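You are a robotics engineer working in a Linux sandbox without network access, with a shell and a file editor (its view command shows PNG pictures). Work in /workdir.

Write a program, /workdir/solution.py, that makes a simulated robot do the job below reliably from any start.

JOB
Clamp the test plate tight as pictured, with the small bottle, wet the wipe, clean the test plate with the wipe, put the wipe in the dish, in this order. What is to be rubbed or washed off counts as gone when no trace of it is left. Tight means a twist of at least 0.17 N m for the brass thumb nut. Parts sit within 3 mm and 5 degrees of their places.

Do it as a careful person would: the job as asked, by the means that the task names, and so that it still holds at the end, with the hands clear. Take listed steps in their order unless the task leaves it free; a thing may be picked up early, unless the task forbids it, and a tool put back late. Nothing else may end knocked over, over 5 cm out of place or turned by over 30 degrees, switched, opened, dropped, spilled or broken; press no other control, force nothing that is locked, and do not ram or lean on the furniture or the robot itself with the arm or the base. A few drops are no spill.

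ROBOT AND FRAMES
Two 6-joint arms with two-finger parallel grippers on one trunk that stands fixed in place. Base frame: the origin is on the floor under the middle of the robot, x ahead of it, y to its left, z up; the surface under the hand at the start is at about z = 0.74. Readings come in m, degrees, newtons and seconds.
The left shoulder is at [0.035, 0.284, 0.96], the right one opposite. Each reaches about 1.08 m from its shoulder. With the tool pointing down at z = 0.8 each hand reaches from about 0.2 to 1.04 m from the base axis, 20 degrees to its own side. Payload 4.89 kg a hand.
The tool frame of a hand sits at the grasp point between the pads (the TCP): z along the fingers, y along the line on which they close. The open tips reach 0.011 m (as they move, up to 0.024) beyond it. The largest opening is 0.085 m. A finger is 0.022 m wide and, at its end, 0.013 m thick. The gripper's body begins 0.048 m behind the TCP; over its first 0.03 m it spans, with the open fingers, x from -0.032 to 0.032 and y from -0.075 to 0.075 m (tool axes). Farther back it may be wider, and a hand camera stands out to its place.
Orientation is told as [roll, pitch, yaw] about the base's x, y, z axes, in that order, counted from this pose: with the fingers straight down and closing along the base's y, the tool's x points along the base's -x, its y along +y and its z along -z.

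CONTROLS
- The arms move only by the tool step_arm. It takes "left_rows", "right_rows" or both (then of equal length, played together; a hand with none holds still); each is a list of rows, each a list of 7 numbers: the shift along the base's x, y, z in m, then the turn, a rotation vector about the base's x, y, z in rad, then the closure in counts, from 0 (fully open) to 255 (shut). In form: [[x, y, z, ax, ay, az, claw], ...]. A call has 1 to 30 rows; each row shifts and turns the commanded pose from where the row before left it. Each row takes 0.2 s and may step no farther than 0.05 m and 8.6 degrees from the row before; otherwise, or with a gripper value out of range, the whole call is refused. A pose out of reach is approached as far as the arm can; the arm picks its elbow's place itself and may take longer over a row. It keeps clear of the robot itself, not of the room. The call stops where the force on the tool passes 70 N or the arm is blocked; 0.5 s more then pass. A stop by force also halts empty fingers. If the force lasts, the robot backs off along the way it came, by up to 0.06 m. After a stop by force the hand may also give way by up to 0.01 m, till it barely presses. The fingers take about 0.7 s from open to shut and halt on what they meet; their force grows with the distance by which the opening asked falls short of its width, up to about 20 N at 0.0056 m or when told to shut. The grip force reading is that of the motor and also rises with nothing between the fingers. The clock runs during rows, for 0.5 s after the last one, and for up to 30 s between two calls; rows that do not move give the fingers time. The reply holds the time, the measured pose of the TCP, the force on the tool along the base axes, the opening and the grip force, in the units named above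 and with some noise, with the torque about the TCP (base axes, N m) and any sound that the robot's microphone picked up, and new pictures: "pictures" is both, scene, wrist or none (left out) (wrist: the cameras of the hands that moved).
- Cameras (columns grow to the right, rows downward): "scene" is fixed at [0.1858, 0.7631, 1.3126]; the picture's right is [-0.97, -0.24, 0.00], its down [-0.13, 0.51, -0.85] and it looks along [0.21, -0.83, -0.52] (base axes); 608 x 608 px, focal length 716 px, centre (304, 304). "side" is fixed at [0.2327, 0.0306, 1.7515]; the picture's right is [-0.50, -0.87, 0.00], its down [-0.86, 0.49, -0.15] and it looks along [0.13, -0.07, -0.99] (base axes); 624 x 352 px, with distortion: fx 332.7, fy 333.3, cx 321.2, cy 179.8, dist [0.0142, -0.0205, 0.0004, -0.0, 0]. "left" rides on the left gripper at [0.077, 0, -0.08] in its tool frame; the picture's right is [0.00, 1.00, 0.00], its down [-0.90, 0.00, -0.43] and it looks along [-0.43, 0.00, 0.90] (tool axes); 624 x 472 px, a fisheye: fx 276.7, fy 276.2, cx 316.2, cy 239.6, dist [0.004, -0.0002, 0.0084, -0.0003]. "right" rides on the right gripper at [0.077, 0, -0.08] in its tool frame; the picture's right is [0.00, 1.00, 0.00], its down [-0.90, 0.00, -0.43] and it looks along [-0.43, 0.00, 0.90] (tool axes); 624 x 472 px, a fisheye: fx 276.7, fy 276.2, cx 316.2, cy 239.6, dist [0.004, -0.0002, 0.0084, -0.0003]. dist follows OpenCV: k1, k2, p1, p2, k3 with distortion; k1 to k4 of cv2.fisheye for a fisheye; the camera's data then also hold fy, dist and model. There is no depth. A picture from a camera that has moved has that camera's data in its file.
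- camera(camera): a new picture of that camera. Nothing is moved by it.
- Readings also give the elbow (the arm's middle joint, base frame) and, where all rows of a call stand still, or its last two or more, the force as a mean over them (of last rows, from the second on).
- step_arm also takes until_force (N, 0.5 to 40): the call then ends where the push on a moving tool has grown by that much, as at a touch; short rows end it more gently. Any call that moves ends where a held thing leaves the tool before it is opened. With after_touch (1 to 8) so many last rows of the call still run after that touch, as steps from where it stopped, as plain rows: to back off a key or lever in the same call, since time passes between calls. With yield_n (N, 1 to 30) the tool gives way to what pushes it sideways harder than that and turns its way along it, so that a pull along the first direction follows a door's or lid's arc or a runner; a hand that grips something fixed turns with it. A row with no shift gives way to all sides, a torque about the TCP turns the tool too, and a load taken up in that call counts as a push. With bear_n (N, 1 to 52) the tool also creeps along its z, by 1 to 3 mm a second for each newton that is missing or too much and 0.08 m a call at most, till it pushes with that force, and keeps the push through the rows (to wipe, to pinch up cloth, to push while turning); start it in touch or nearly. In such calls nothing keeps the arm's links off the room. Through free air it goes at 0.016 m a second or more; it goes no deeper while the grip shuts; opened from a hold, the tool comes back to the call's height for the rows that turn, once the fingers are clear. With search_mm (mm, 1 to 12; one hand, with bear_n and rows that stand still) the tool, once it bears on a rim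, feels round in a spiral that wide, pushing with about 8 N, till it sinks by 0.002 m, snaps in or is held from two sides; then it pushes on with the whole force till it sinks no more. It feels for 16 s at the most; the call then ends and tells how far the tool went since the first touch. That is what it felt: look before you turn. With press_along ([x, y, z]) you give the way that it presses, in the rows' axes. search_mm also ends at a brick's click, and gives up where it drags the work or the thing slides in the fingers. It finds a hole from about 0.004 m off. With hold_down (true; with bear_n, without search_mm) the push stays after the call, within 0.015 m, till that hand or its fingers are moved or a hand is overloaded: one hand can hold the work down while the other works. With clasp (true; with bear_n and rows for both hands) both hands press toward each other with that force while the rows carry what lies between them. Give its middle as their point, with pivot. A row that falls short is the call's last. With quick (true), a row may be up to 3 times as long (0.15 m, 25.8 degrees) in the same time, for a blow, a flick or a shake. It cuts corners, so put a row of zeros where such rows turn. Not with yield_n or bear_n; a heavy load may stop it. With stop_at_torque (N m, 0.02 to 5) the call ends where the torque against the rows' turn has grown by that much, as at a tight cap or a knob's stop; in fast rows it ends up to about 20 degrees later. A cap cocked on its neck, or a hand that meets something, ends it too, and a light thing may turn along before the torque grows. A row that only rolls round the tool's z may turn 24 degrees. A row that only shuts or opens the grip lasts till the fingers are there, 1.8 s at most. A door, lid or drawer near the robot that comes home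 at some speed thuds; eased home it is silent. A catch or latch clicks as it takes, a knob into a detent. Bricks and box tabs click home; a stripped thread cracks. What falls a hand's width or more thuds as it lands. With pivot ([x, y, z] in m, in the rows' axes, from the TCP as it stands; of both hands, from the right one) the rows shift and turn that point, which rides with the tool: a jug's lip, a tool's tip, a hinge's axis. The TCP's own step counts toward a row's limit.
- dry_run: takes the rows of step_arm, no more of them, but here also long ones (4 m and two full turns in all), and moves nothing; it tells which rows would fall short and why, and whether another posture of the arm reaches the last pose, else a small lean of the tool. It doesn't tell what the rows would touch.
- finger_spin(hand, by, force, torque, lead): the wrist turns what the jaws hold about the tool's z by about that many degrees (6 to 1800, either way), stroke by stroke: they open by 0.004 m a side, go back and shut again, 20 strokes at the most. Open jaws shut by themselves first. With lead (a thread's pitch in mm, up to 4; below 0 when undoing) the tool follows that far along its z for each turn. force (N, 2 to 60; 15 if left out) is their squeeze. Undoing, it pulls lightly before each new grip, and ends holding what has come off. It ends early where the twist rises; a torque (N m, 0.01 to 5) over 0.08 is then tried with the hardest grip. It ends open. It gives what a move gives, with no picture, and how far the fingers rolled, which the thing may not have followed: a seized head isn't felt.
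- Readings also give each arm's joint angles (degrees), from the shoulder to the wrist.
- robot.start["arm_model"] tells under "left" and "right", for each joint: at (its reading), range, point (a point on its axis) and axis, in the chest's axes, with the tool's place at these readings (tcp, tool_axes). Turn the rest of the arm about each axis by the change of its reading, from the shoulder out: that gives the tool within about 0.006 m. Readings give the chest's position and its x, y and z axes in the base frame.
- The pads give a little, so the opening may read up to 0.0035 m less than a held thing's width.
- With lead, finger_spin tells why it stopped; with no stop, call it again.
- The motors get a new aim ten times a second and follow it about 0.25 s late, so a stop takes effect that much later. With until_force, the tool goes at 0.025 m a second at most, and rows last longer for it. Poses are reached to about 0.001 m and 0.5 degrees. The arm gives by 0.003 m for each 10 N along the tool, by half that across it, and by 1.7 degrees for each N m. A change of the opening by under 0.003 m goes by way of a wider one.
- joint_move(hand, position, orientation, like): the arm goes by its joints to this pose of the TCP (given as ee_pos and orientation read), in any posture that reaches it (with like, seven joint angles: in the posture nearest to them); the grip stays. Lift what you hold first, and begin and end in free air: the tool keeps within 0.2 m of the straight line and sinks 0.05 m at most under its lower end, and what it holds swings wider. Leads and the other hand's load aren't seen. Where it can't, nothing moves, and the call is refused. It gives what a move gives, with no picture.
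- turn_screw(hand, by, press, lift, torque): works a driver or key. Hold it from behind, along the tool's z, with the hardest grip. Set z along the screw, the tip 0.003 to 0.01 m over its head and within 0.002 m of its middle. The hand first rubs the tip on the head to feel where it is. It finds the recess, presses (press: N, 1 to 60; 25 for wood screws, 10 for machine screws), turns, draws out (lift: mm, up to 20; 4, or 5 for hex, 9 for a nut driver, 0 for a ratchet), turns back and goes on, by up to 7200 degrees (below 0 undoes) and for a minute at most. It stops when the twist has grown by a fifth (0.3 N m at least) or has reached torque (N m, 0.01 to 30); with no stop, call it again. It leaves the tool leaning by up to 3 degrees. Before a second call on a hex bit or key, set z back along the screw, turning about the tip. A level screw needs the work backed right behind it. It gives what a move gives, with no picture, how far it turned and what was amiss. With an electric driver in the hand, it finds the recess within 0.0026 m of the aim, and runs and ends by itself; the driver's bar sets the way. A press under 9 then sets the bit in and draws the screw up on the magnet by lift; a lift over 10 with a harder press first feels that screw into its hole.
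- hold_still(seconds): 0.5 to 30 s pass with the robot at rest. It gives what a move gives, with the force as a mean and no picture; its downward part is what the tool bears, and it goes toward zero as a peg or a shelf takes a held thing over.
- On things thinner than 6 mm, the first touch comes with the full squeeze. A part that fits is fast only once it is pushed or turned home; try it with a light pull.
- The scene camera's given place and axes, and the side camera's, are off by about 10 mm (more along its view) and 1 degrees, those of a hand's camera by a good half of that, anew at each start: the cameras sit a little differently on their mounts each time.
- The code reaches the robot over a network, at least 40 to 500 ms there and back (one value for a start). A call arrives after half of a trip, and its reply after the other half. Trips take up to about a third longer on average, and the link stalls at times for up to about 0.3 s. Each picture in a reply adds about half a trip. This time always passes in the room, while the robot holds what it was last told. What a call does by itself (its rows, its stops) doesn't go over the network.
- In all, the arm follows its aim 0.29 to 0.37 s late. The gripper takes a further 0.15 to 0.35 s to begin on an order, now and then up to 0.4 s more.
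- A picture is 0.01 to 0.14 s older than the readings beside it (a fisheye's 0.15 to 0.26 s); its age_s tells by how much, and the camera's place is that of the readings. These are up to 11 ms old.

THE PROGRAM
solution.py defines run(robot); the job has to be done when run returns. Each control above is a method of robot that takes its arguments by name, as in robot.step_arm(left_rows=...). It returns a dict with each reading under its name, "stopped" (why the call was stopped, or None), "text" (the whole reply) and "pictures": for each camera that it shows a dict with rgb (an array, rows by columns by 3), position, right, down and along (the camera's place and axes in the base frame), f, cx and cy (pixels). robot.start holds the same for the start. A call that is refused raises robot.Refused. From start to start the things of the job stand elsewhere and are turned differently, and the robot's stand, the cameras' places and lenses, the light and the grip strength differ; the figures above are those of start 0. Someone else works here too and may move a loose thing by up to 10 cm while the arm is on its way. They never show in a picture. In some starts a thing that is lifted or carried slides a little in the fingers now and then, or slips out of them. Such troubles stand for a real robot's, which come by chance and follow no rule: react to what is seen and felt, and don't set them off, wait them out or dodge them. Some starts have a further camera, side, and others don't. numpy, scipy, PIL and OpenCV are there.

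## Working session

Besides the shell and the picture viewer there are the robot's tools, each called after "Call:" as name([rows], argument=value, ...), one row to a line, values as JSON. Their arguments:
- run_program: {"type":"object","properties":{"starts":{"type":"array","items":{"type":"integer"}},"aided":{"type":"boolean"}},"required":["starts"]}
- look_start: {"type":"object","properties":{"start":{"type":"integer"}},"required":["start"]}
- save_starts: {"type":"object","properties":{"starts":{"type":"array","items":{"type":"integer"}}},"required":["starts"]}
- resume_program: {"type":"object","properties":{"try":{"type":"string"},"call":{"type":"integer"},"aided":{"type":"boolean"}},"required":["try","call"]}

Start 0 reads:
time: 0.0
left_ee_pos: [0.525, 0.1964, 1.0685]
left_orientation: [0.0, 0.0, 0.0]
left_ft_force: [0.3, -0.2, 0.7]
left_wrist_torque: [-0.01, 0.02, 0.02]
left_opening: 0.085
left_finger_force: 0.1
left_joint angles: [10.6, 1.8, 0.0, 99.1, 100.9, 90.0, 10.6]
left_elbow: [0.0746, 0.4106, 1.3851]
right_ee_pos: [0.5099, -0.2329, 1.0521]
right_orientation: [0.0, 0.0, 0.0]
right_ft_force: [0.1, -0.4, -0.6]
right_wrist_torque: [0.0, -0.01, -0.01]
right_opening: 0.0854
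right_finger_force: 0.0
right_joint angles: [6.6, -1.7, 0.0, 105.1, 103.4, 90.0, 6.6]
right_elbow: [0.0467, -0.4142, 1.386]
chest position: [0.0, 0.0001, 0.9602]
chest axes: [[1.0, 0.0, 0.0], [0.0, 1.0, 0.0], [0.0, 0.0, 1.0]]
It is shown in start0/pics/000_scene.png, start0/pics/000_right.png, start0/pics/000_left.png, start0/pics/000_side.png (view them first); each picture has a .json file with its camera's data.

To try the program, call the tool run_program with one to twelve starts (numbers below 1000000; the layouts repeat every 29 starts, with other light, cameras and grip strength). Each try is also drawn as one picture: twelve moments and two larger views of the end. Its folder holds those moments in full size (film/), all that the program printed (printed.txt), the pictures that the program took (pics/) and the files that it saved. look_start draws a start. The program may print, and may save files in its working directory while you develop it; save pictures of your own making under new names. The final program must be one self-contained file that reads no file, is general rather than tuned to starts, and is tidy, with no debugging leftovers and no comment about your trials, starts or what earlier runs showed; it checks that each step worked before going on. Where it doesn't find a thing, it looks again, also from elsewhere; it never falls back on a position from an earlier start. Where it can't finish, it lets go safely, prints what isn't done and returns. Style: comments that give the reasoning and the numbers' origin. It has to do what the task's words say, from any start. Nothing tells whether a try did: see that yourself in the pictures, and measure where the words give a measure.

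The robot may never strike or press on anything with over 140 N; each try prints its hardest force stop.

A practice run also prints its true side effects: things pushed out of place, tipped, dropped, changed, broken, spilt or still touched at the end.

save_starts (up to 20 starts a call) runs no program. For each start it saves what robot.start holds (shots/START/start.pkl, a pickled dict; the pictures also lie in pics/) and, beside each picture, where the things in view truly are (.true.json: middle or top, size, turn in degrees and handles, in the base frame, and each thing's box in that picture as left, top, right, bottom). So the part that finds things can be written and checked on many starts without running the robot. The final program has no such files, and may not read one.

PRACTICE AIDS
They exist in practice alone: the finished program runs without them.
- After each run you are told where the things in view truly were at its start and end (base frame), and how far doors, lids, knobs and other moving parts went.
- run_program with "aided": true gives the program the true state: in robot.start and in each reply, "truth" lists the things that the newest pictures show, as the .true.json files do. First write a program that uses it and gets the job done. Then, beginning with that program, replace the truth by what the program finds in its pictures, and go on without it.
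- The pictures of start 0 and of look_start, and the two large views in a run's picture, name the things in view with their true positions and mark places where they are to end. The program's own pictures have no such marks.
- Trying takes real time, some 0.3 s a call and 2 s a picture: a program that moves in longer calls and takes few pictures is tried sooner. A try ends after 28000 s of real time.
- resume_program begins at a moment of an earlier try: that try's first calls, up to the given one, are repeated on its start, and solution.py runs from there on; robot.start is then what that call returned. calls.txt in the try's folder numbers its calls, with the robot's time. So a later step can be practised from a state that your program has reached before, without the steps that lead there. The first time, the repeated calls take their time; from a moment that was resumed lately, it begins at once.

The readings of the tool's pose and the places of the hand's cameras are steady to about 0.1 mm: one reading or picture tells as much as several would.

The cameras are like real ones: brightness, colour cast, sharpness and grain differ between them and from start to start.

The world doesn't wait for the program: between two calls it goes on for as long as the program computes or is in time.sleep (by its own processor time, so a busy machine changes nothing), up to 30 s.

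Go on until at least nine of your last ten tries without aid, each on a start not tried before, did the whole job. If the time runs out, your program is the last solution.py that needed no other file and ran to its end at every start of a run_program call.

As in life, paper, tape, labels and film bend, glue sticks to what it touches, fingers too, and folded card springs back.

```bash
cd /workdir; ls -laR . | head -50; cat start0/pics/*.json; nproc; free -g; python3 -V
```

```text
.:
total 16
drwxr-xr-x  4 agent agent 4096 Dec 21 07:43 .
drwxr-xr-x 22 root  root  4096 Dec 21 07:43 ..
drwxr-xr-x  2 agent agent 4096 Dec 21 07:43 pics
drwxr-xr-x  3 agent agent 4096 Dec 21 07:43 start0

./pics:
total 8
drwxr-xr-x 2 agent agent 4096 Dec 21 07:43 .
drwxr-xr-x 4 agent agent 4096 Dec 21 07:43 ..

./start0:
total 12
drwxr-xr-x 3 agent agent 4096 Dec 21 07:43 .
drwxr-xr-x 4 agent agent 4096 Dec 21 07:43 ..
drwxr-xr-x 2 agent agent 4096 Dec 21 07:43 pics

./start0/pics:
total 1612
drwxr-xr-x 2 agent agent   4096 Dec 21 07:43 .
drwxr-xr-x 3 agent agent   4096 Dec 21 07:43 ..
-rw-r--r-- 1 agent agent    272 Jan  1  1970 000_left.json
-rw-r--r-- 1 agent agent 384244 Jan  1  1970 000_left.png
-rw-r--r-- 1 agent agent    274 Jan  1  1970 000_right.json
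-rw-r--r-- 1 agent agent 402681 Jan  1  1970 000_right.png
-rw-r--r-- 1 agent agent    197 Jan  1  1970 000_scene.json
-rw-r--r-- 1 agent agent 501949 Jan  1  1970 000_scene.png
-rw-r--r-- 1 agent agent    275 Jan  1  1970 000_side.json
-rw-r--r-- 1 agent agent 328404 Jan  1  1970 000_side.png
{"position": [0.449, 0.1955, 1.1481], "right": [0.0002, 1.0, -0.0001], "down": [0.9025, -0.0002, 0.4305], "along": [0.4305, -0.0003, -0.9025], "f": 276.7, "cx": 316.2, "cy": 239.6, "fy": 276.2, "dist": [0.004, -0.0002, 0.0084, -0.0003], "model": "fisheye", "age_s": 0.176}{"position": [0.4338, -0.2333, 1.1319], "right": [-0.0002, 1.0, -0.0001], "down": [0.9025, 0.0001, 0.4308], "along": [0.4308, -0.0001, -0.9025], "f": 276.7, "cx": 316.2, "cy": 239.6, "fy": 276.2, "dist": [0.004, -0.0002, 0.0084, -0.0003], "model": "fisheye", "age_s": 0.183}{"position": [0.1858, 0.7631, 1.3126], "right": [-0.97, -0.2429, 0.0], "down": [-0.1265, 0.5051, -0.8538], "along": [0.2074, -0.8282, -0.5206], "f": 715.8, "cx": 304.0, "cy": 304.0, "age_s": 0.029}{"position": [0.2327, 0.0306, 1.7515], "right": [-0.4987, -0.8668, 0.0], "down": [-0.8575, 0.4933, -0.1462], "along": [0.1268, -0.0729, -0.9893], "f": 332.7, "cx": 321.2, "cy": 179.8, "fy": 333.3, "dist": [0.0142, -0.0205, 0.0004, -0.0, 0], "model": "radial", "age_s": 0.033}2
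               total        used        free      shared  buff/cache   available
Mem:               3           0           3           0           0           3
Swap:              0           0           0
Python 3.13.15
```

View /workdir/start0/pics/000_scene.png

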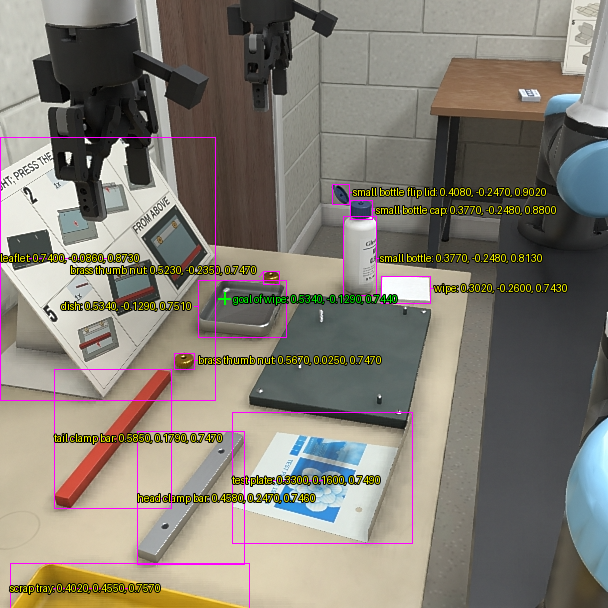

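View /workdir/start0/pics/000_right.png

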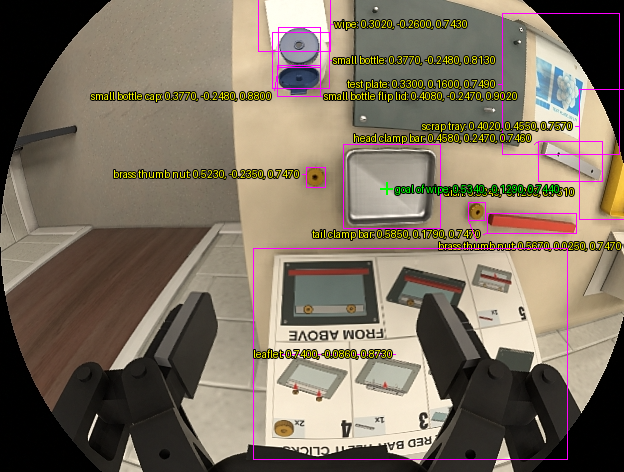

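View /workdir/start0/pics/000_left.png

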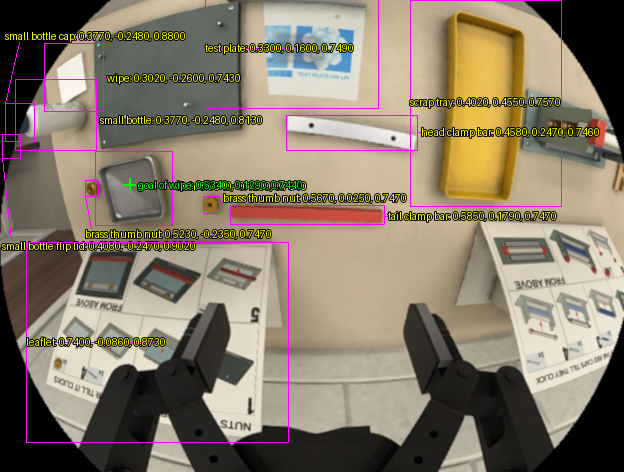

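View /workdir/start0/pics/000_side.png

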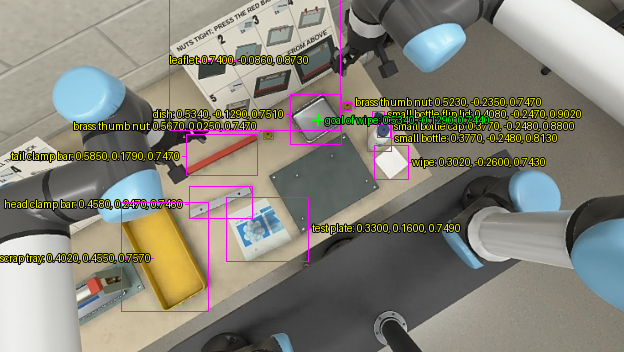

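Call:
save_starts(starts=[0,1,2,3,4,5,6,7,8,9,10,11,12,13,14,15,16,17,18,19])

```text
shots/0: start.pkl, pics/000_scene.true.json, pics/000_right.true.json, pics/000_left.true.json, pics/000_side.true.json
shots/1: start.pkl, pics/000_scene.true.json, pics/000_right.true.json, pics/000_left.true.json, pics/000_side.true.json
shots/2: start.pkl, pics/000_scene.true.json, pics/000_right.true.json, pics/000_left.true.json, pics/000_side.true.json
shots/3: start.pkl, pics/000_scene.true.json, pics/000_right.true.json, pics/000_left.true.json, pics/000_side.true.json
shots/4: start.pkl, pics/000_scene.true.json, pics/000_right.true.json, pics/000_left.true.json, pics/000_side.true.json
shots/5: start.pkl, pics/000_scene.true.json, pics/000_right.true.json, pics/000_left.true.json, pics/000_side.true.json
shots/6: start.pkl, pics/000_scene.true.json, pics/000_right.true.json, pics/000_left.true.json, pics/000_side.true.json
shots/7: start.pkl, pics/000_scene.true.json, pics/000_right.true.json, pics/000_left.true.json, pics/000_side.true.json
shots/8: start.pkl, pics/000_scene.true.json, pics/000_right.true.json, pics/000_left.true.json, pics/000_side.true.json
shots/9: start.pkl, pics/000_scene.true.json, pics/000_right.true.json, pics/000_left.true.json, pics/000_side.true.json
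shots/10: start.pkl, pics/000_scene.true.json, pics/000_right.true.json, pics/000_left.true.json, pics/000_side.true.json
shots/11: start.pkl, pics/000_scene.true.json, pics/000_right.true.json, pics/000_left.true.json, pics/000_side.true.json
shots/12: start.pkl, pics/000_scene.true.json, pics/000_right.true.json, pics/000_left.true.json, pics/000_side.true.json
shots/13: start.pkl, pics/000_scene.true.json, pics/000_right.true.json, pics/000_left.true.json, pics/000_side.true.json
shots/14: start.pkl, pics/000_scene.true.json, pics/000_right.true.json, pics/000_left.true.json, pics/000_side.true.json
shots/15: start.pkl, pics/000_scene.true.json, pics/000_right.true.json, pics/000_left.true.json, pics/000_side.true.json
shots/16: start.pkl, pics/000_scene.true.json, pics/000_right.true.json, pics/000_left.true.json, pics/000_side.true.json
shots/17: start.pkl, pics/000_scene.true.json, pics/000_right.true.json, pics/000_left.true.json, pics/000_side.true.json
shots/18: start.pkl, pics/000_scene.true.json, pics/000_right.true.json, pics/000_left.true.json, pics/000_side.true.json
shots/19: start.pkl, pics/000_scene.true.json, pics/000_right.true.json, pics/000_left.true.json, pics/000_side.true.json
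```

Call:
save_starts(starts=[20,21,22,23,24,25,26,27,28])

```text
shots/20: start.pkl, pics/000_scene.true.json, pics/000_right.true.json, pics/000_left.true.json, pics/000_side.true.json
shots/21: start.pkl, pics/000_scene.true.json, pics/000_right.true.json, pics/000_left.true.json, pics/000_side.true.json
shots/22: start.pkl, pics/000_scene.true.json, pics/000_right.true.json, pics/000_left.true.json, pics/000_side.true.json
shots/23: start.pkl, pics/000_scene.true.json, pics/000_right.true.json, pics/000_left.true.json, pics/000_side.true.json
shots/24: start.pkl, pics/000_scene.true.json, pics/000_right.true.json, pics/000_left.true.json, pics/000_side.true.json
shots/25: start.pkl, pics/000_scene.true.json, pics/000_right.true.json, pics/000_left.true.json, pics/000_side.true.json
shots/26: start.pkl, pics/000_scene.true.json, pics/000_right.true.json, pics/000_left.true.json, pics/000_side.true.json
shots/27: start.pkl, pics/000_scene.true.json, pics/000_right.true.json, pics/000_left.true.json, pics/000_side.true.json
shots/28: start.pkl, pics/000_scene.true.json, pics/000_right.true.json, pics/000_left.true.json, pics/000_side.true.json
```

```bash
cd /workdir; ls shots/0 shots/0/pics; python3 -c "
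import pickle,json,pprint
s=pickle.load(open('shots/0/start.pkl','rb'))
for k,v in s.items():
    if k!='pictures': print(k,v)
for k,v in s['pictures'].items(): print(k,{a:b for a,b in v.items() if a!='rgb'})
pprint.pprint(json.load(open('shots/0/pics/000_side.true.json')),width=200)
"; pip list 2>/dev/null
```

```text
shots/0:
pics
start.pkl

shots/0/pics:
000_left.json
000_left.png
000_left.true.json
000_right.json
000_right.png
000_right.true.json
000_scene.json
000_scene.png
000_scene.true.json
000_side.json
000_side.png
000_side.true.json
stopped None
text time: 0.0
left_ee_pos: [0.525, 0.1964, 1.0685]
left_orientation: [0.0, 0.0, 0.0]
left_ft_force: [0.3, -0.2, 0.7]
left_wrist_torque: [-0.01, 0.02, 0.02]
left_opening: 0.085
left_finger_force: 0.1
left_joint angles: [10.6, 1.8, 0.0, 99.1, 100.9, 90.0, 10.6]
left_elbow: [0.0746, 0.4106, 1.3851]
right_ee_pos: [0.5099, -0.2329, 1.0521]
right_orientation: [0.0, 0.0, 0.0]
right_ft_force: [0.1, -0.4, -0.6]
right_wrist_torque: [0.0, -0.01, -0.01]
right_opening: 0.0854
right_finger_force: 0.0
right_joint angles: [6.6, -1.7, 0.0, 105.1, 103.4, 90.0, 6.6]
right_elbow: [0.0467, -0.4142, 1.386]
chest position: [0.0, 0.0001, 0.9602]
chest axes: [[1.0, 0.0, 0.0], [0.0, 1.0, 0.0], [0.0, 0.0, 1.0]]
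time 0.0
left_ee_pos [0.525, 0.1964, 1.0685]
left_orientation [0.0, 0.0, 0.0]
left_ft_force [0.3, -0.2, 0.7]
left_wrist_torque [-0.01, 0.02, 0.02]
left_opening 0.085
left_finger_force 0.1
left_joint angles [10.6, 1.8, 0.0, 99.1, 100.9, 90.0, 10.6]
left_elbow [0.0746, 0.4106, 1.3851]
right_ee_pos [0.5099, -0.2329, 1.0521]
right_orientation [0.0, 0.0, 0.0]
right_ft_force [0.1, -0.4, -0.6]
right_wrist_torque [0.0, -0.01, -0.01]
right_opening 0.0854
right_finger_force 0.0
right_joint angles [6.6, -1.7, 0.0, 105.1, 103.4, 90.0, 6.6]
right_elbow [0.0467, -0.4142, 1.386]
chest position [0.0, 0.0001, 0.9602]
chest axes [[1.0, 0.0, 0.0], [0.0, 1.0, 0.0], [0.0, 0.0, 1.0]]
arm_model {'left': {'at': [10.62, 1.8, 0.0, 99.13, 100.92, 90.0, 10.61], 'range': [[-170.0, 170.0], [-95.0, 112.0], [0.0, 0.0], [2.0, 164.0], [-66.0, 273.0], [-170.0, 170.0], [-175.0, 175.0]], 'point': [[0.06, 0.42, 0.0], [0.0346, 0.2844, 0.0], [0.0346, 0.2844, 0.0], [0.0718, 0.4107, 0.4248], [0.4501, 0.3398, 0.3505], [0.4267, 0.2149, 0.3505], [0.525, 0.1965, 0.2505]], 'axis': [[0.0, 0.0, -1.0], [0.1842, 0.9829, 0.0], [0.0, 0.0, 0.0], [0.1842, 0.9829, 0.0], [-0.1842, -0.9829, 0.0], [0.9829, -0.1842, -0.0001], [0.0001, 0.0, 1.0]], 'slides': [False, False, False, False, False, False, False], 'tcp': [0.525, 0.1965, 0.1085], 'tool_axes': [[-1.0, 0.0001, 0.0001], [0.0001, 1.0, 0.0], [-0.0001, 0.0, -1.0]]}, 'right': {'at': [6.63, -1.73, 0.0, 105.11, 103.38, 90.0, 6.63], 'range': [[-170.0, 170.0], [-95.0, 112.0], [0.0, 0.0], [2.0, 164.0], [-66.0, 273.0], [-170.0, 170.0], [-175.0, 175.0]], 'point': [[0.06, -0.42, 0.0], [0.0441, -0.2829, 0.0], [0.0441, -0.2829, 0.0], [0.0465, -0.4145, 0.4248], [0.4253, -0.3705, 0.3341], [0.4106, -0.2443, 0.3341], [0.5099, -0.2328, 0.2341]], 'axis': [[0.0, 0.0, 1.0], [-0.1155, 0.9933, 0.0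], [0.0, 0.0, 0.0], [-0.1155, 0.9933, 0.0], [0.1155, -0.9933, 0.0], [-0.9933, -0.1155, 0.0], [0.0, 0.0, -1.0]], 'slides': [False, False, False, False, False, False, False], 'tcp': [0.5099, -0.2328, 0.092], 'tool_axes': [[-1.0, -0.0001, 0.0], [0.0, 1.0, 0.0], [0.0, 0.0, -1.0]]}}
scene {'position': array([0.1858, 0.7631, 1.3126]), 'right': array([-0.97  , -0.2429,  0.    ]), 'down': array([-0.1265,  0.5051, -0.8538]), 'along': array([ 0.2074, -0.8282, -0.5206]), 'f': 715.8, 'cx': 304.0, 'cy': 304.0, 'age_s': 0.029}
right {'position': array([ 0.4338, -0.2333,  1.1319]), 'right': array([-2.e-04,  1.e+00, -1.e-04]), 'down': array([9.025e-01, 1.000e-04, 4.308e-01]), 'along': array([ 4.308e-01, -1.000e-04, -9.025e-01]), 'f': 276.7, 'cx': 316.2, 'cy': 239.6, 'fy': 276.2, 'dist': array([ 0.004 , -0.0002,  0.0084, -0.0003]), 'model': 'fisheye', 'age_s': 0.183}
left {'position': array([0.449 , 0.1955, 1.1481]), 'right': array([ 2.e-04,  1.e+00, -1.e-04]), 'down': array([ 9.025e-01, -2.000e-04,  4.305e-01]), 'along': array([ 4.305e-01, -3.000e-04, -9.025e-01]), 'f': 276.7, 'cx': 316.2, 'cy': 239.6, 'fy': 276.2, 'dist': array([ 0.004 , -0.0002,  0.0084, -0.0003]), 'model': 'fisheye', 'age_s': 0.176}
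side {'position': array([0.2327, 0.0306, 1.7515]), 'right': array([-0.4987, -0.8668,  0.    ]), 'down': array([-0.8575,  0.4933, -0.1462]), 'along': array([ 0.1268, -0.0729, -0.9893]), 'f': 332.7, 'cx': 321.2, 'cy': 179.8, 'fy': 333.3, 'dist': array([ 0.0142, -0.0205,  0.0004, -0.    ,  0.    ]), 'model': 'radial', 'age_s': 0.033}
{'things': [{'box': [226, 197, 308, 261], 'centre': [0.33, 0.16, 0.749], 'foot_top_z': [0.74, 0.758], 'name': 'test plate', 'size': [0.2, 0.15, 0.018], 'tilt': 0, 'yaw': 85.0},
            {'box': [189, 186, 252, 218], 'centre': [0.458, 0.247, 0.746], 'foot_top_z': [0.74, 0.753], 'name': 'head clamp bar', 'size': [0.19, 0.022, 0.013], 'tilt': 0, 'yaw': 83.0},
            {'box': [186, 134, 257, 175], 'centre': [0.585, 0.179, 0.747], 'foot_top_z': [0.74, 0.755], 'name': 'tail clamp bar', 'size': [0.24, 0.018, 0.015], 'tilt': 0, 'yaw': 88.0},
            {'box': [343, 102, 351, 110], 'centre': [0.523, -0.235, 0.747], 'foot_top_z': [0.74, 0.755], 'name': 'brass thumb nut', 'size': [0.025, 0.025, 0.015], 'tilt': 0, 'yaw': -43.0},
            {'box': [263, 130, 273, 139], 'centre': [0.567, 0.025, 0.747], 'foot_top_z': [0.74, 0.755], 'name': 'brass thumb nut', 'size': [0.025, 0.025, 0.015], 'tilt': 0, 'yaw': -173.0},
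            {'box': [367, 124, 391, 151], 'centre': [0.377, -0.248, 0.813], 'foot_top_z': [0.74, 0.886], 'name': 'small bottle', 'size': [0.05, 0.049, 0.146], 'tilt': 0, 'yaw': -88.0},
            {'box': [374, 145, 408, 179],
             'centre': [0.302, -0.26, 0.743],
             'corners': [[0.259, -0.228, 0.743], [0.27, -0.303, 0.743], [0.345, -0.292, 0.743], [0.334, -0.217, 0.743]],
             'name': 'wipe',
             'top_z': 0.744},
            {'name': 'waste', 'size': [0.124, 0.104], 'top': [0.534, -0.129, 0.744], 'yaw': -86.0},
            {'axis': [-0.03, 1.0, 0.0],
             'box': [372, 111, 384, 124],
             'centre': [0.408, -0.247, 0.902],
             'handles': [[0.42, -0.247, 0.914]],
             'moves': 'turns',
             'name': 'small bottle flip lid',
             'now': 130.0,
             'pivot': [0.394, -0.247, 0.89],
             'shut_open': [0.0, 140.0]},
            {'box': [377, 124, 390, 137], 'centre': [0.377, -0.248, 0.88], 'foot_top_z': [0.87, 0.889], 'name': 'small bottle cap', 'size': [0.032, 0.032, 0.019], 'tilt': 0, 'yaw': -88.0},
            {'box': [290, 94, 341, 144], 'centre': [0.534, -0.129, 0.751], 'foot_top_z': [0.74, 0.762], 'name': 'dish', 'size': [0.13, 0.11, 0.022], 'tilt': 0, 'yaw': -86.0},
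            {'box': [169, -5, 340, 130], 'centre': [0.74, -0.086, 0.873], 'foot_top_z': [0.74, 1.005], 'name': 'leaflet', 'size': [0.42, 0.193, 0.265], 'tilt': 0, 'yaw': -89.0},
            {'box': [121, 202, 208, 311], 'centre': [0.402, 0.455, 0.757], 'foot_top_z': [0.74, 0.775], 'name': 'scrap tray', 'size': [0.13, 0.29, 0.035], 'tilt': 0, 'yaw': -90.0}],
 'time_s': 0.0}
```

```bash
cd /workdir; python3 -c "
import json,glob
for s in range(29):
    th={}
    import os
    cams=[f.split('_')[-1][:-10] for f in glob.glob(f'shots/{s}/pics/*.true.json')]
    for f in glob.glob(f'shots/{s}/pics/*.true.json'):
        for t in json.load(open(f))['things']:
            c=t.get('centre',t.get('top'))
            th[(t['name'],tuple(c))]=t
    print('=====',s,cams)
    for (n,c),t in sorted(th.items()):
        print('  ',n,c,t.get('size'),t.get('yaw'),t.get('now',''))
" > truth.txt; head -120 truth.txt; cut -c4- truth.txt | sed 's/ (.*) / /' | sed 's/\] .*/]/' | grep -v == | sort | uniq -c
```

```text
===== 0 ['side', 'scene', 'right', 'left']
   brass thumb nut (0.523, -0.235, 0.747) [0.025, 0.025, 0.015] -43.0 
   brass thumb nut (0.567, 0.025, 0.747) [0.025, 0.025, 0.015] -173.0 
   dish (0.534, -0.129, 0.751) [0.13, 0.11, 0.022] -86.0 
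   head clamp bar (0.458, 0.247, 0.746) [0.19, 0.022, 0.013] 83.0 
   leaflet (0.74, -0.086, 0.873) [0.42, 0.193, 0.265] -89.0 
   scrap tray (0.402, 0.455, 0.757) [0.13, 0.29, 0.035] -90.0 
   small bottle (0.377, -0.248, 0.813) [0.05, 0.049, 0.146] -88.0 
   small bottle cap (0.377, -0.248, 0.88) [0.032, 0.032, 0.019] -88.0 
   small bottle flip lid (0.408, -0.247, 0.902) None None 130.0
   tail clamp bar (0.585, 0.179, 0.747) [0.24, 0.018, 0.015] 88.0 
   test plate (0.33, 0.16, 0.749) [0.2, 0.15, 0.018] 85.0 
   waste (0.534, -0.129, 0.744) [0.124, 0.104] -86.0 
   wipe (0.302, -0.26, 0.743) None None 
===== 1 ['side', 'scene', 'right', 'left']
   brass thumb nut (0.471, -0.256, 0.747) [0.025, 0.025, 0.015] -116.0 
   brass thumb nut (0.695, -0.011, 0.747) [0.025, 0.025, 0.015] 131.0 
   dish (0.655, -0.15, 0.751) [0.13, 0.11, 0.022] -90.0 
   gum pipe (0.502, 0.695, 0.853) [0.226, 0.028, 0.018] -90.0 
   head clamp bar (0.563, 0.244, 0.746) [0.19, 0.022, 0.013] 109.0 
   keeper cap (0.502, 0.59, 0.874) [0.024, 0.038, 0.024] -90.0 
   leaflet (0.791, 0.695, 0.873) [0.42, 0.193, 0.265] -90.0 
   leaflet (0.837, -0.074, 0.873) [0.42, 0.193, 0.265] -88.0 
   scrap tray (0.502, 0.455, 0.757) [0.13, 0.29, 0.035] -90.0 
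   small bottle (0.545, -0.263, 0.813) [0.05, 0.049, 0.146] 15.0 
   small bottle cap (0.545, -0.263, 0.88) [0.032, 0.032, 0.019] 15.0 
   small bottle flip lid (0.537, -0.233, 0.902) None None 130.0
   tail clamp bar (0.699, 0.198, 0.747) [0.24, 0.018, 0.015] -91.0 
   test plate (0.402, 0.211, 0.749) [0.2, 0.15, 0.018] -93.0 
   waste (0.655, -0.15, 0.744) [0.124, 0.104] -90.0 
   wipe (0.402, -0.26, 0.743) None None 
===== 2 ['side', 'scene', 'right', 'left']
   brass thumb nut (0.465, 0.036, 0.747) [0.025, 0.025, 0.015] 29.0 
   brass thumb nut (0.593, 0.202, 0.747) [0.025, 0.025, 0.015] 107.0 
   dish (0.544, -0.171, 0.751) [0.13, 0.11, 0.022] -100.0 
   gum pipe (0.402, 0.695, 0.853) [0.226, 0.028, 0.018] -90.0 
   head clamp bar (0.445, 0.253, 0.746) [0.19, 0.022, 0.013] -86.0 
   keeper cap (0.402, 0.59, 0.874) [0.024, 0.038, 0.024] -90.0 
   leaflet (0.691, 0.695, 0.873) [0.42, 0.193, 0.265] -90.0 
   leaflet (0.733, -0.031, 0.873) [0.42, 0.193, 0.265] -87.0 
   scrap tray (0.402, 0.455, 0.757) [0.13, 0.29, 0.035] -90.0 
   small bottle (0.557, 0.005, 0.813) [0.05, 0.049, 0.146] 102.0 
   small bottle cap (0.557, 0.005, 0.88) [0.032, 0.032, 0.019] 102.0 
   small bottle flip lid (0.527, -0.001, 0.902) None None 130.0
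   tail clamp bar (0.516, 0.194, 0.747) [0.24, 0.018, 0.015] -91.0 
   test plate (0.327, 0.215, 0.749) [0.2, 0.15, 0.018] -93.0 
   waste (0.544, -0.171, 0.744) [0.124, 0.104] -100.0 
   wipe (0.302, -0.26, 0.743) None None 
===== 3 ['side', 'scene', 'right', 'left']
   brass thumb nut (0.391, -0.246, 0.747) [0.025, 0.025, 0.015] -42.0 
   brass thumb nut (0.582, 0.122, 0.747) [0.025, 0.025, 0.015] -120.0 
   dish (0.559, -0.142, 0.751) [0.13, 0.11, 0.022] -110.0 
   gum pipe (0.402, 0.695, 0.853) [0.226, 0.028, 0.018] -90.0 
   head clamp bar (0.461, 0.255, 0.746) [0.19, 0.022, 0.013] -92.0 
   keeper cap (0.402, 0.59, 0.874) [0.024, 0.038, 0.024] -90.0 
   leaflet (0.691, 0.695, 0.873) [0.42, 0.193, 0.265] -90.0 
   leaflet (0.751, 0.035, 0.873) [0.42, 0.193, 0.265] -91.0 
   scrap tray (0.402, 0.455, 0.757) [0.13, 0.29, 0.035] -90.0 
   small bottle (0.524, -0.283, 0.813) [0.05, 0.049, 0.146] -145.0 
   small bottle cap (0.524, -0.283, 0.88) [0.032, 0.032, 0.019] -145.0 
   small bottle flip lid (0.542, -0.309, 0.902) None None 130.0
   tail clamp bar (0.523, 0.138, 0.747) [0.24, 0.018, 0.015] -85.0 
   test plate (0.346, 0.209, 0.749) [0.2, 0.15, 0.018] -89.0 
   waste (0.559, -0.142, 0.744) [0.124, 0.104] -110.0 
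   wipe (0.302, -0.26, 0.743) None None 
===== 4 ['side', 'scene', 'right', 'left']
   brass thumb nut (0.567, 0.034, 0.747) [0.025, 0.025, 0.015] 48.0 
   brass thumb nut (0.584, 0.082, 0.747) [0.025, 0.025, 0.015] -78.0 
   dish (0.585, -0.24, 0.751) [0.13, 0.11, 0.022] 116.0 
   gum pipe (0.452, 0.695, 0.853) [0.226, 0.028, 0.018] -90.0 
   head clamp bar (0.516, 0.248, 0.746) [0.19, 0.022, 0.013] -82.0 
   keeper cap (0.452, 0.59, 0.874) [0.024, 0.038, 0.024] -90.0 
   leaflet (0.741, 0.695, 0.873) [0.42, 0.193, 0.265] -90.0 
   leaflet (0.793, 0.038, 0.873) [0.42, 0.193, 0.265] -91.0 
   scrap tray (0.452, 0.455, 0.757) [0.13, 0.29, 0.035] -90.0 
   small bottle (0.577, -0.039, 0.813) [0.05, 0.049, 0.146] 75.0 
   small bottle cap (0.577, -0.039, 0.88) [0.032, 0.032, 0.019] 75.0 
   small bottle flip lid (0.547, -0.031, 0.902) None None 130.0
   tail clamp bar (0.638, 0.241, 0.747) [0.24, 0.018, 0.015] -94.0 
   test plate (0.371, 0.182, 0.749) [0.2, 0.15, 0.018] -1.0 
   waste (0.585, -0.24, 0.744) [0.124, 0.104] 116.0 
   wipe (0.352, -0.26, 0.743) None None 
===== 5 ['side', 'scene', 'right', 'left']
   brass thumb nut (0.498, -0.159, 0.747) [0.025, 0.025, 0.015] -71.0 
   brass thumb nut (0.663, -0.006, 0.747) [0.025, 0.025, 0.015] -86.0 
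   dish (0.627, -0.157, 0.751) [0.13, 0.11, 0.022] -89.0 
   head clamp bar (0.665, 0.158, 0.746) [0.19, 0.022, 0.013] 85.0 
   keeper cap (0.502, 0.64, 0.874) [0.024, 0.038, 0.024] -90.0 
   leaflet (0.823, 0.003, 0.873) [0.42, 0.193, 0.265] -86.0 
   light switch rocker (0.996, -0.37, 1.143) None None 7.0
   scrap tray (0.502, 0.505, 0.757) [0.13, 0.29, 0.035] -90.0 
   small bottle (0.514, -0.247, 0.813) [0.05, 0.049, 0.146] -29.0 
   small bottle cap (0.514, -0.247, 0.88) [0.032, 0.032, 0.019] -29.0 
   small bottle flip lid (0.529, -0.22, 0.902) None None 130.0
   tail clamp bar (0.609, 0.211, 0.747) [0.24, 0.018, 0.015] -93.0 
   test plate (0.45, 0.207, 0.749) [0.2, 0.15, 0.018] -38.0 
   waste (0.627, -0.157, 0.744) [0.124, 0.104] -89.0 
   wipe (0.402, -0.21, 0.743) None None 
===== 6 ['side', 'scene', 'right', 'left']
   brass thumb nut (0.677, 0.07, 0.747) [0.025, 0.025, 0.015] -146.0 
   brass thumb nut (0.686, 0.29, 0.747) [0.025, 0.025, 0.015] 119.0 
   dish (0.628, -0.156, 0.751) [0.13, 0.11, 0.022] -93.0 
   gum pipe (0.502, 0.695, 0.853) [0.226, 0.028, 0.018] -90.0 
   head clamp bar (0.568, 0.241, 0.746) [0.19, 0.022, 0.013] -88.0 
   keeper cap (0.502, 0.59, 0.874) [0.024, 0.038, 0.024] -90.0 
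   leaflet (0.791, 0.695, 0.873) [0.42, 0.193, 0.265] -90.0 
   leaflet (0.819, -0.002, 0.873) [0.42, 0.193, 0.265] -87.0 
   scrap tray (0.502, 0.455, 0.757) [0.13, 0.29, 0.035] -90.0 
   small bottle (0.532, -0.277, 0.813) [0.05, 0.049, 0.146] -37.0 
   small bottle cap (0.532, -0.277, 0.88) [0.032, 0.032, 0.019] -37.0 
   small bottle flip lid (0.55, -0.252, 0.902) None None 130.0
   tail clamp bar (0.612, 0.219, 0.747) [0.24, 0.018, 0.015] -92.0 
   test plate (0.42, 0.206, 0.749) [0.2, 0.15, 0.018] 14.0 
   waste (0.628, -0.156, 0.744) [0.124, 0.104] -93.0 
   wipe (0.402, -0.26, 0.743) None None 
===== 7 ['side', 'scene', 'right', 'left']
   brass thumb nut (0.512, -0.315, 0.747) [0.025, 0.025, 0.015] 61.0 
   brass thumb nut (0.571, 0.069, 0.747) [0.025, 0.025, 0.015] -158.0 
   dish (0.658, -0.19, 0.751) [0.13, 0.11, 0.022] -171.0 
   head clamp bar (0.558, 0.27, 0.746) [0.19, 0.022, 0.013] -92.0 
     58 brass thumb nut [0.025, 0.025, 0.015]
     29 dish [0.13, 0.11, 0.022]
     12 gum pipe [0.226, 0.028, 0.018]
     29 head clamp bar [0.19, 0.022, 0.013]
     26 keeper cap [0.024, 0.038, 0.024]
     34 leaflet [0.42, 0.193, 0.265]
      3 light switch rocker None None 7.0
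     29 scrap tray [0.13, 0.29, 0.035]
     29 small bottle [0.05, 0.049, 0.146]
     29 small bottle cap [0.032, 0.032, 0.019]
     29 small bottle flip lid None None 130.0
      4 steel roller [0.24, 0.03, 0.03]
     29 tail clamp bar [0.24, 0.018, 0.015]
     29 test plate [0.2, 0.15, 0.018]
     29 waste [0.124, 0.104]
     29 wipe None None 
```

```bash
cd /workdir; python3 -c "
from PIL import Image
for cam,n in (('scene',0),):
  for part in range(4):
    W=Image.new('RGB',(608*3,608*3))
    for i in range(9):
        s=part*9+i
        if s>28: break
        W.paste(Image.open(f'shots/{s}/pics/000_{cam}.png').resize((608,608)),((i%3)*608,(i//3)*608))
    W.save(f'pics/m_{cam}_{part}.png')
Image.open('shots/0/pics/000_right.png').crop((230,230,600,472)).rotate(180).resize((1480,968),Image.LANCZOS).save('pics/leaf.png')
"
```

```text
(no output)
```

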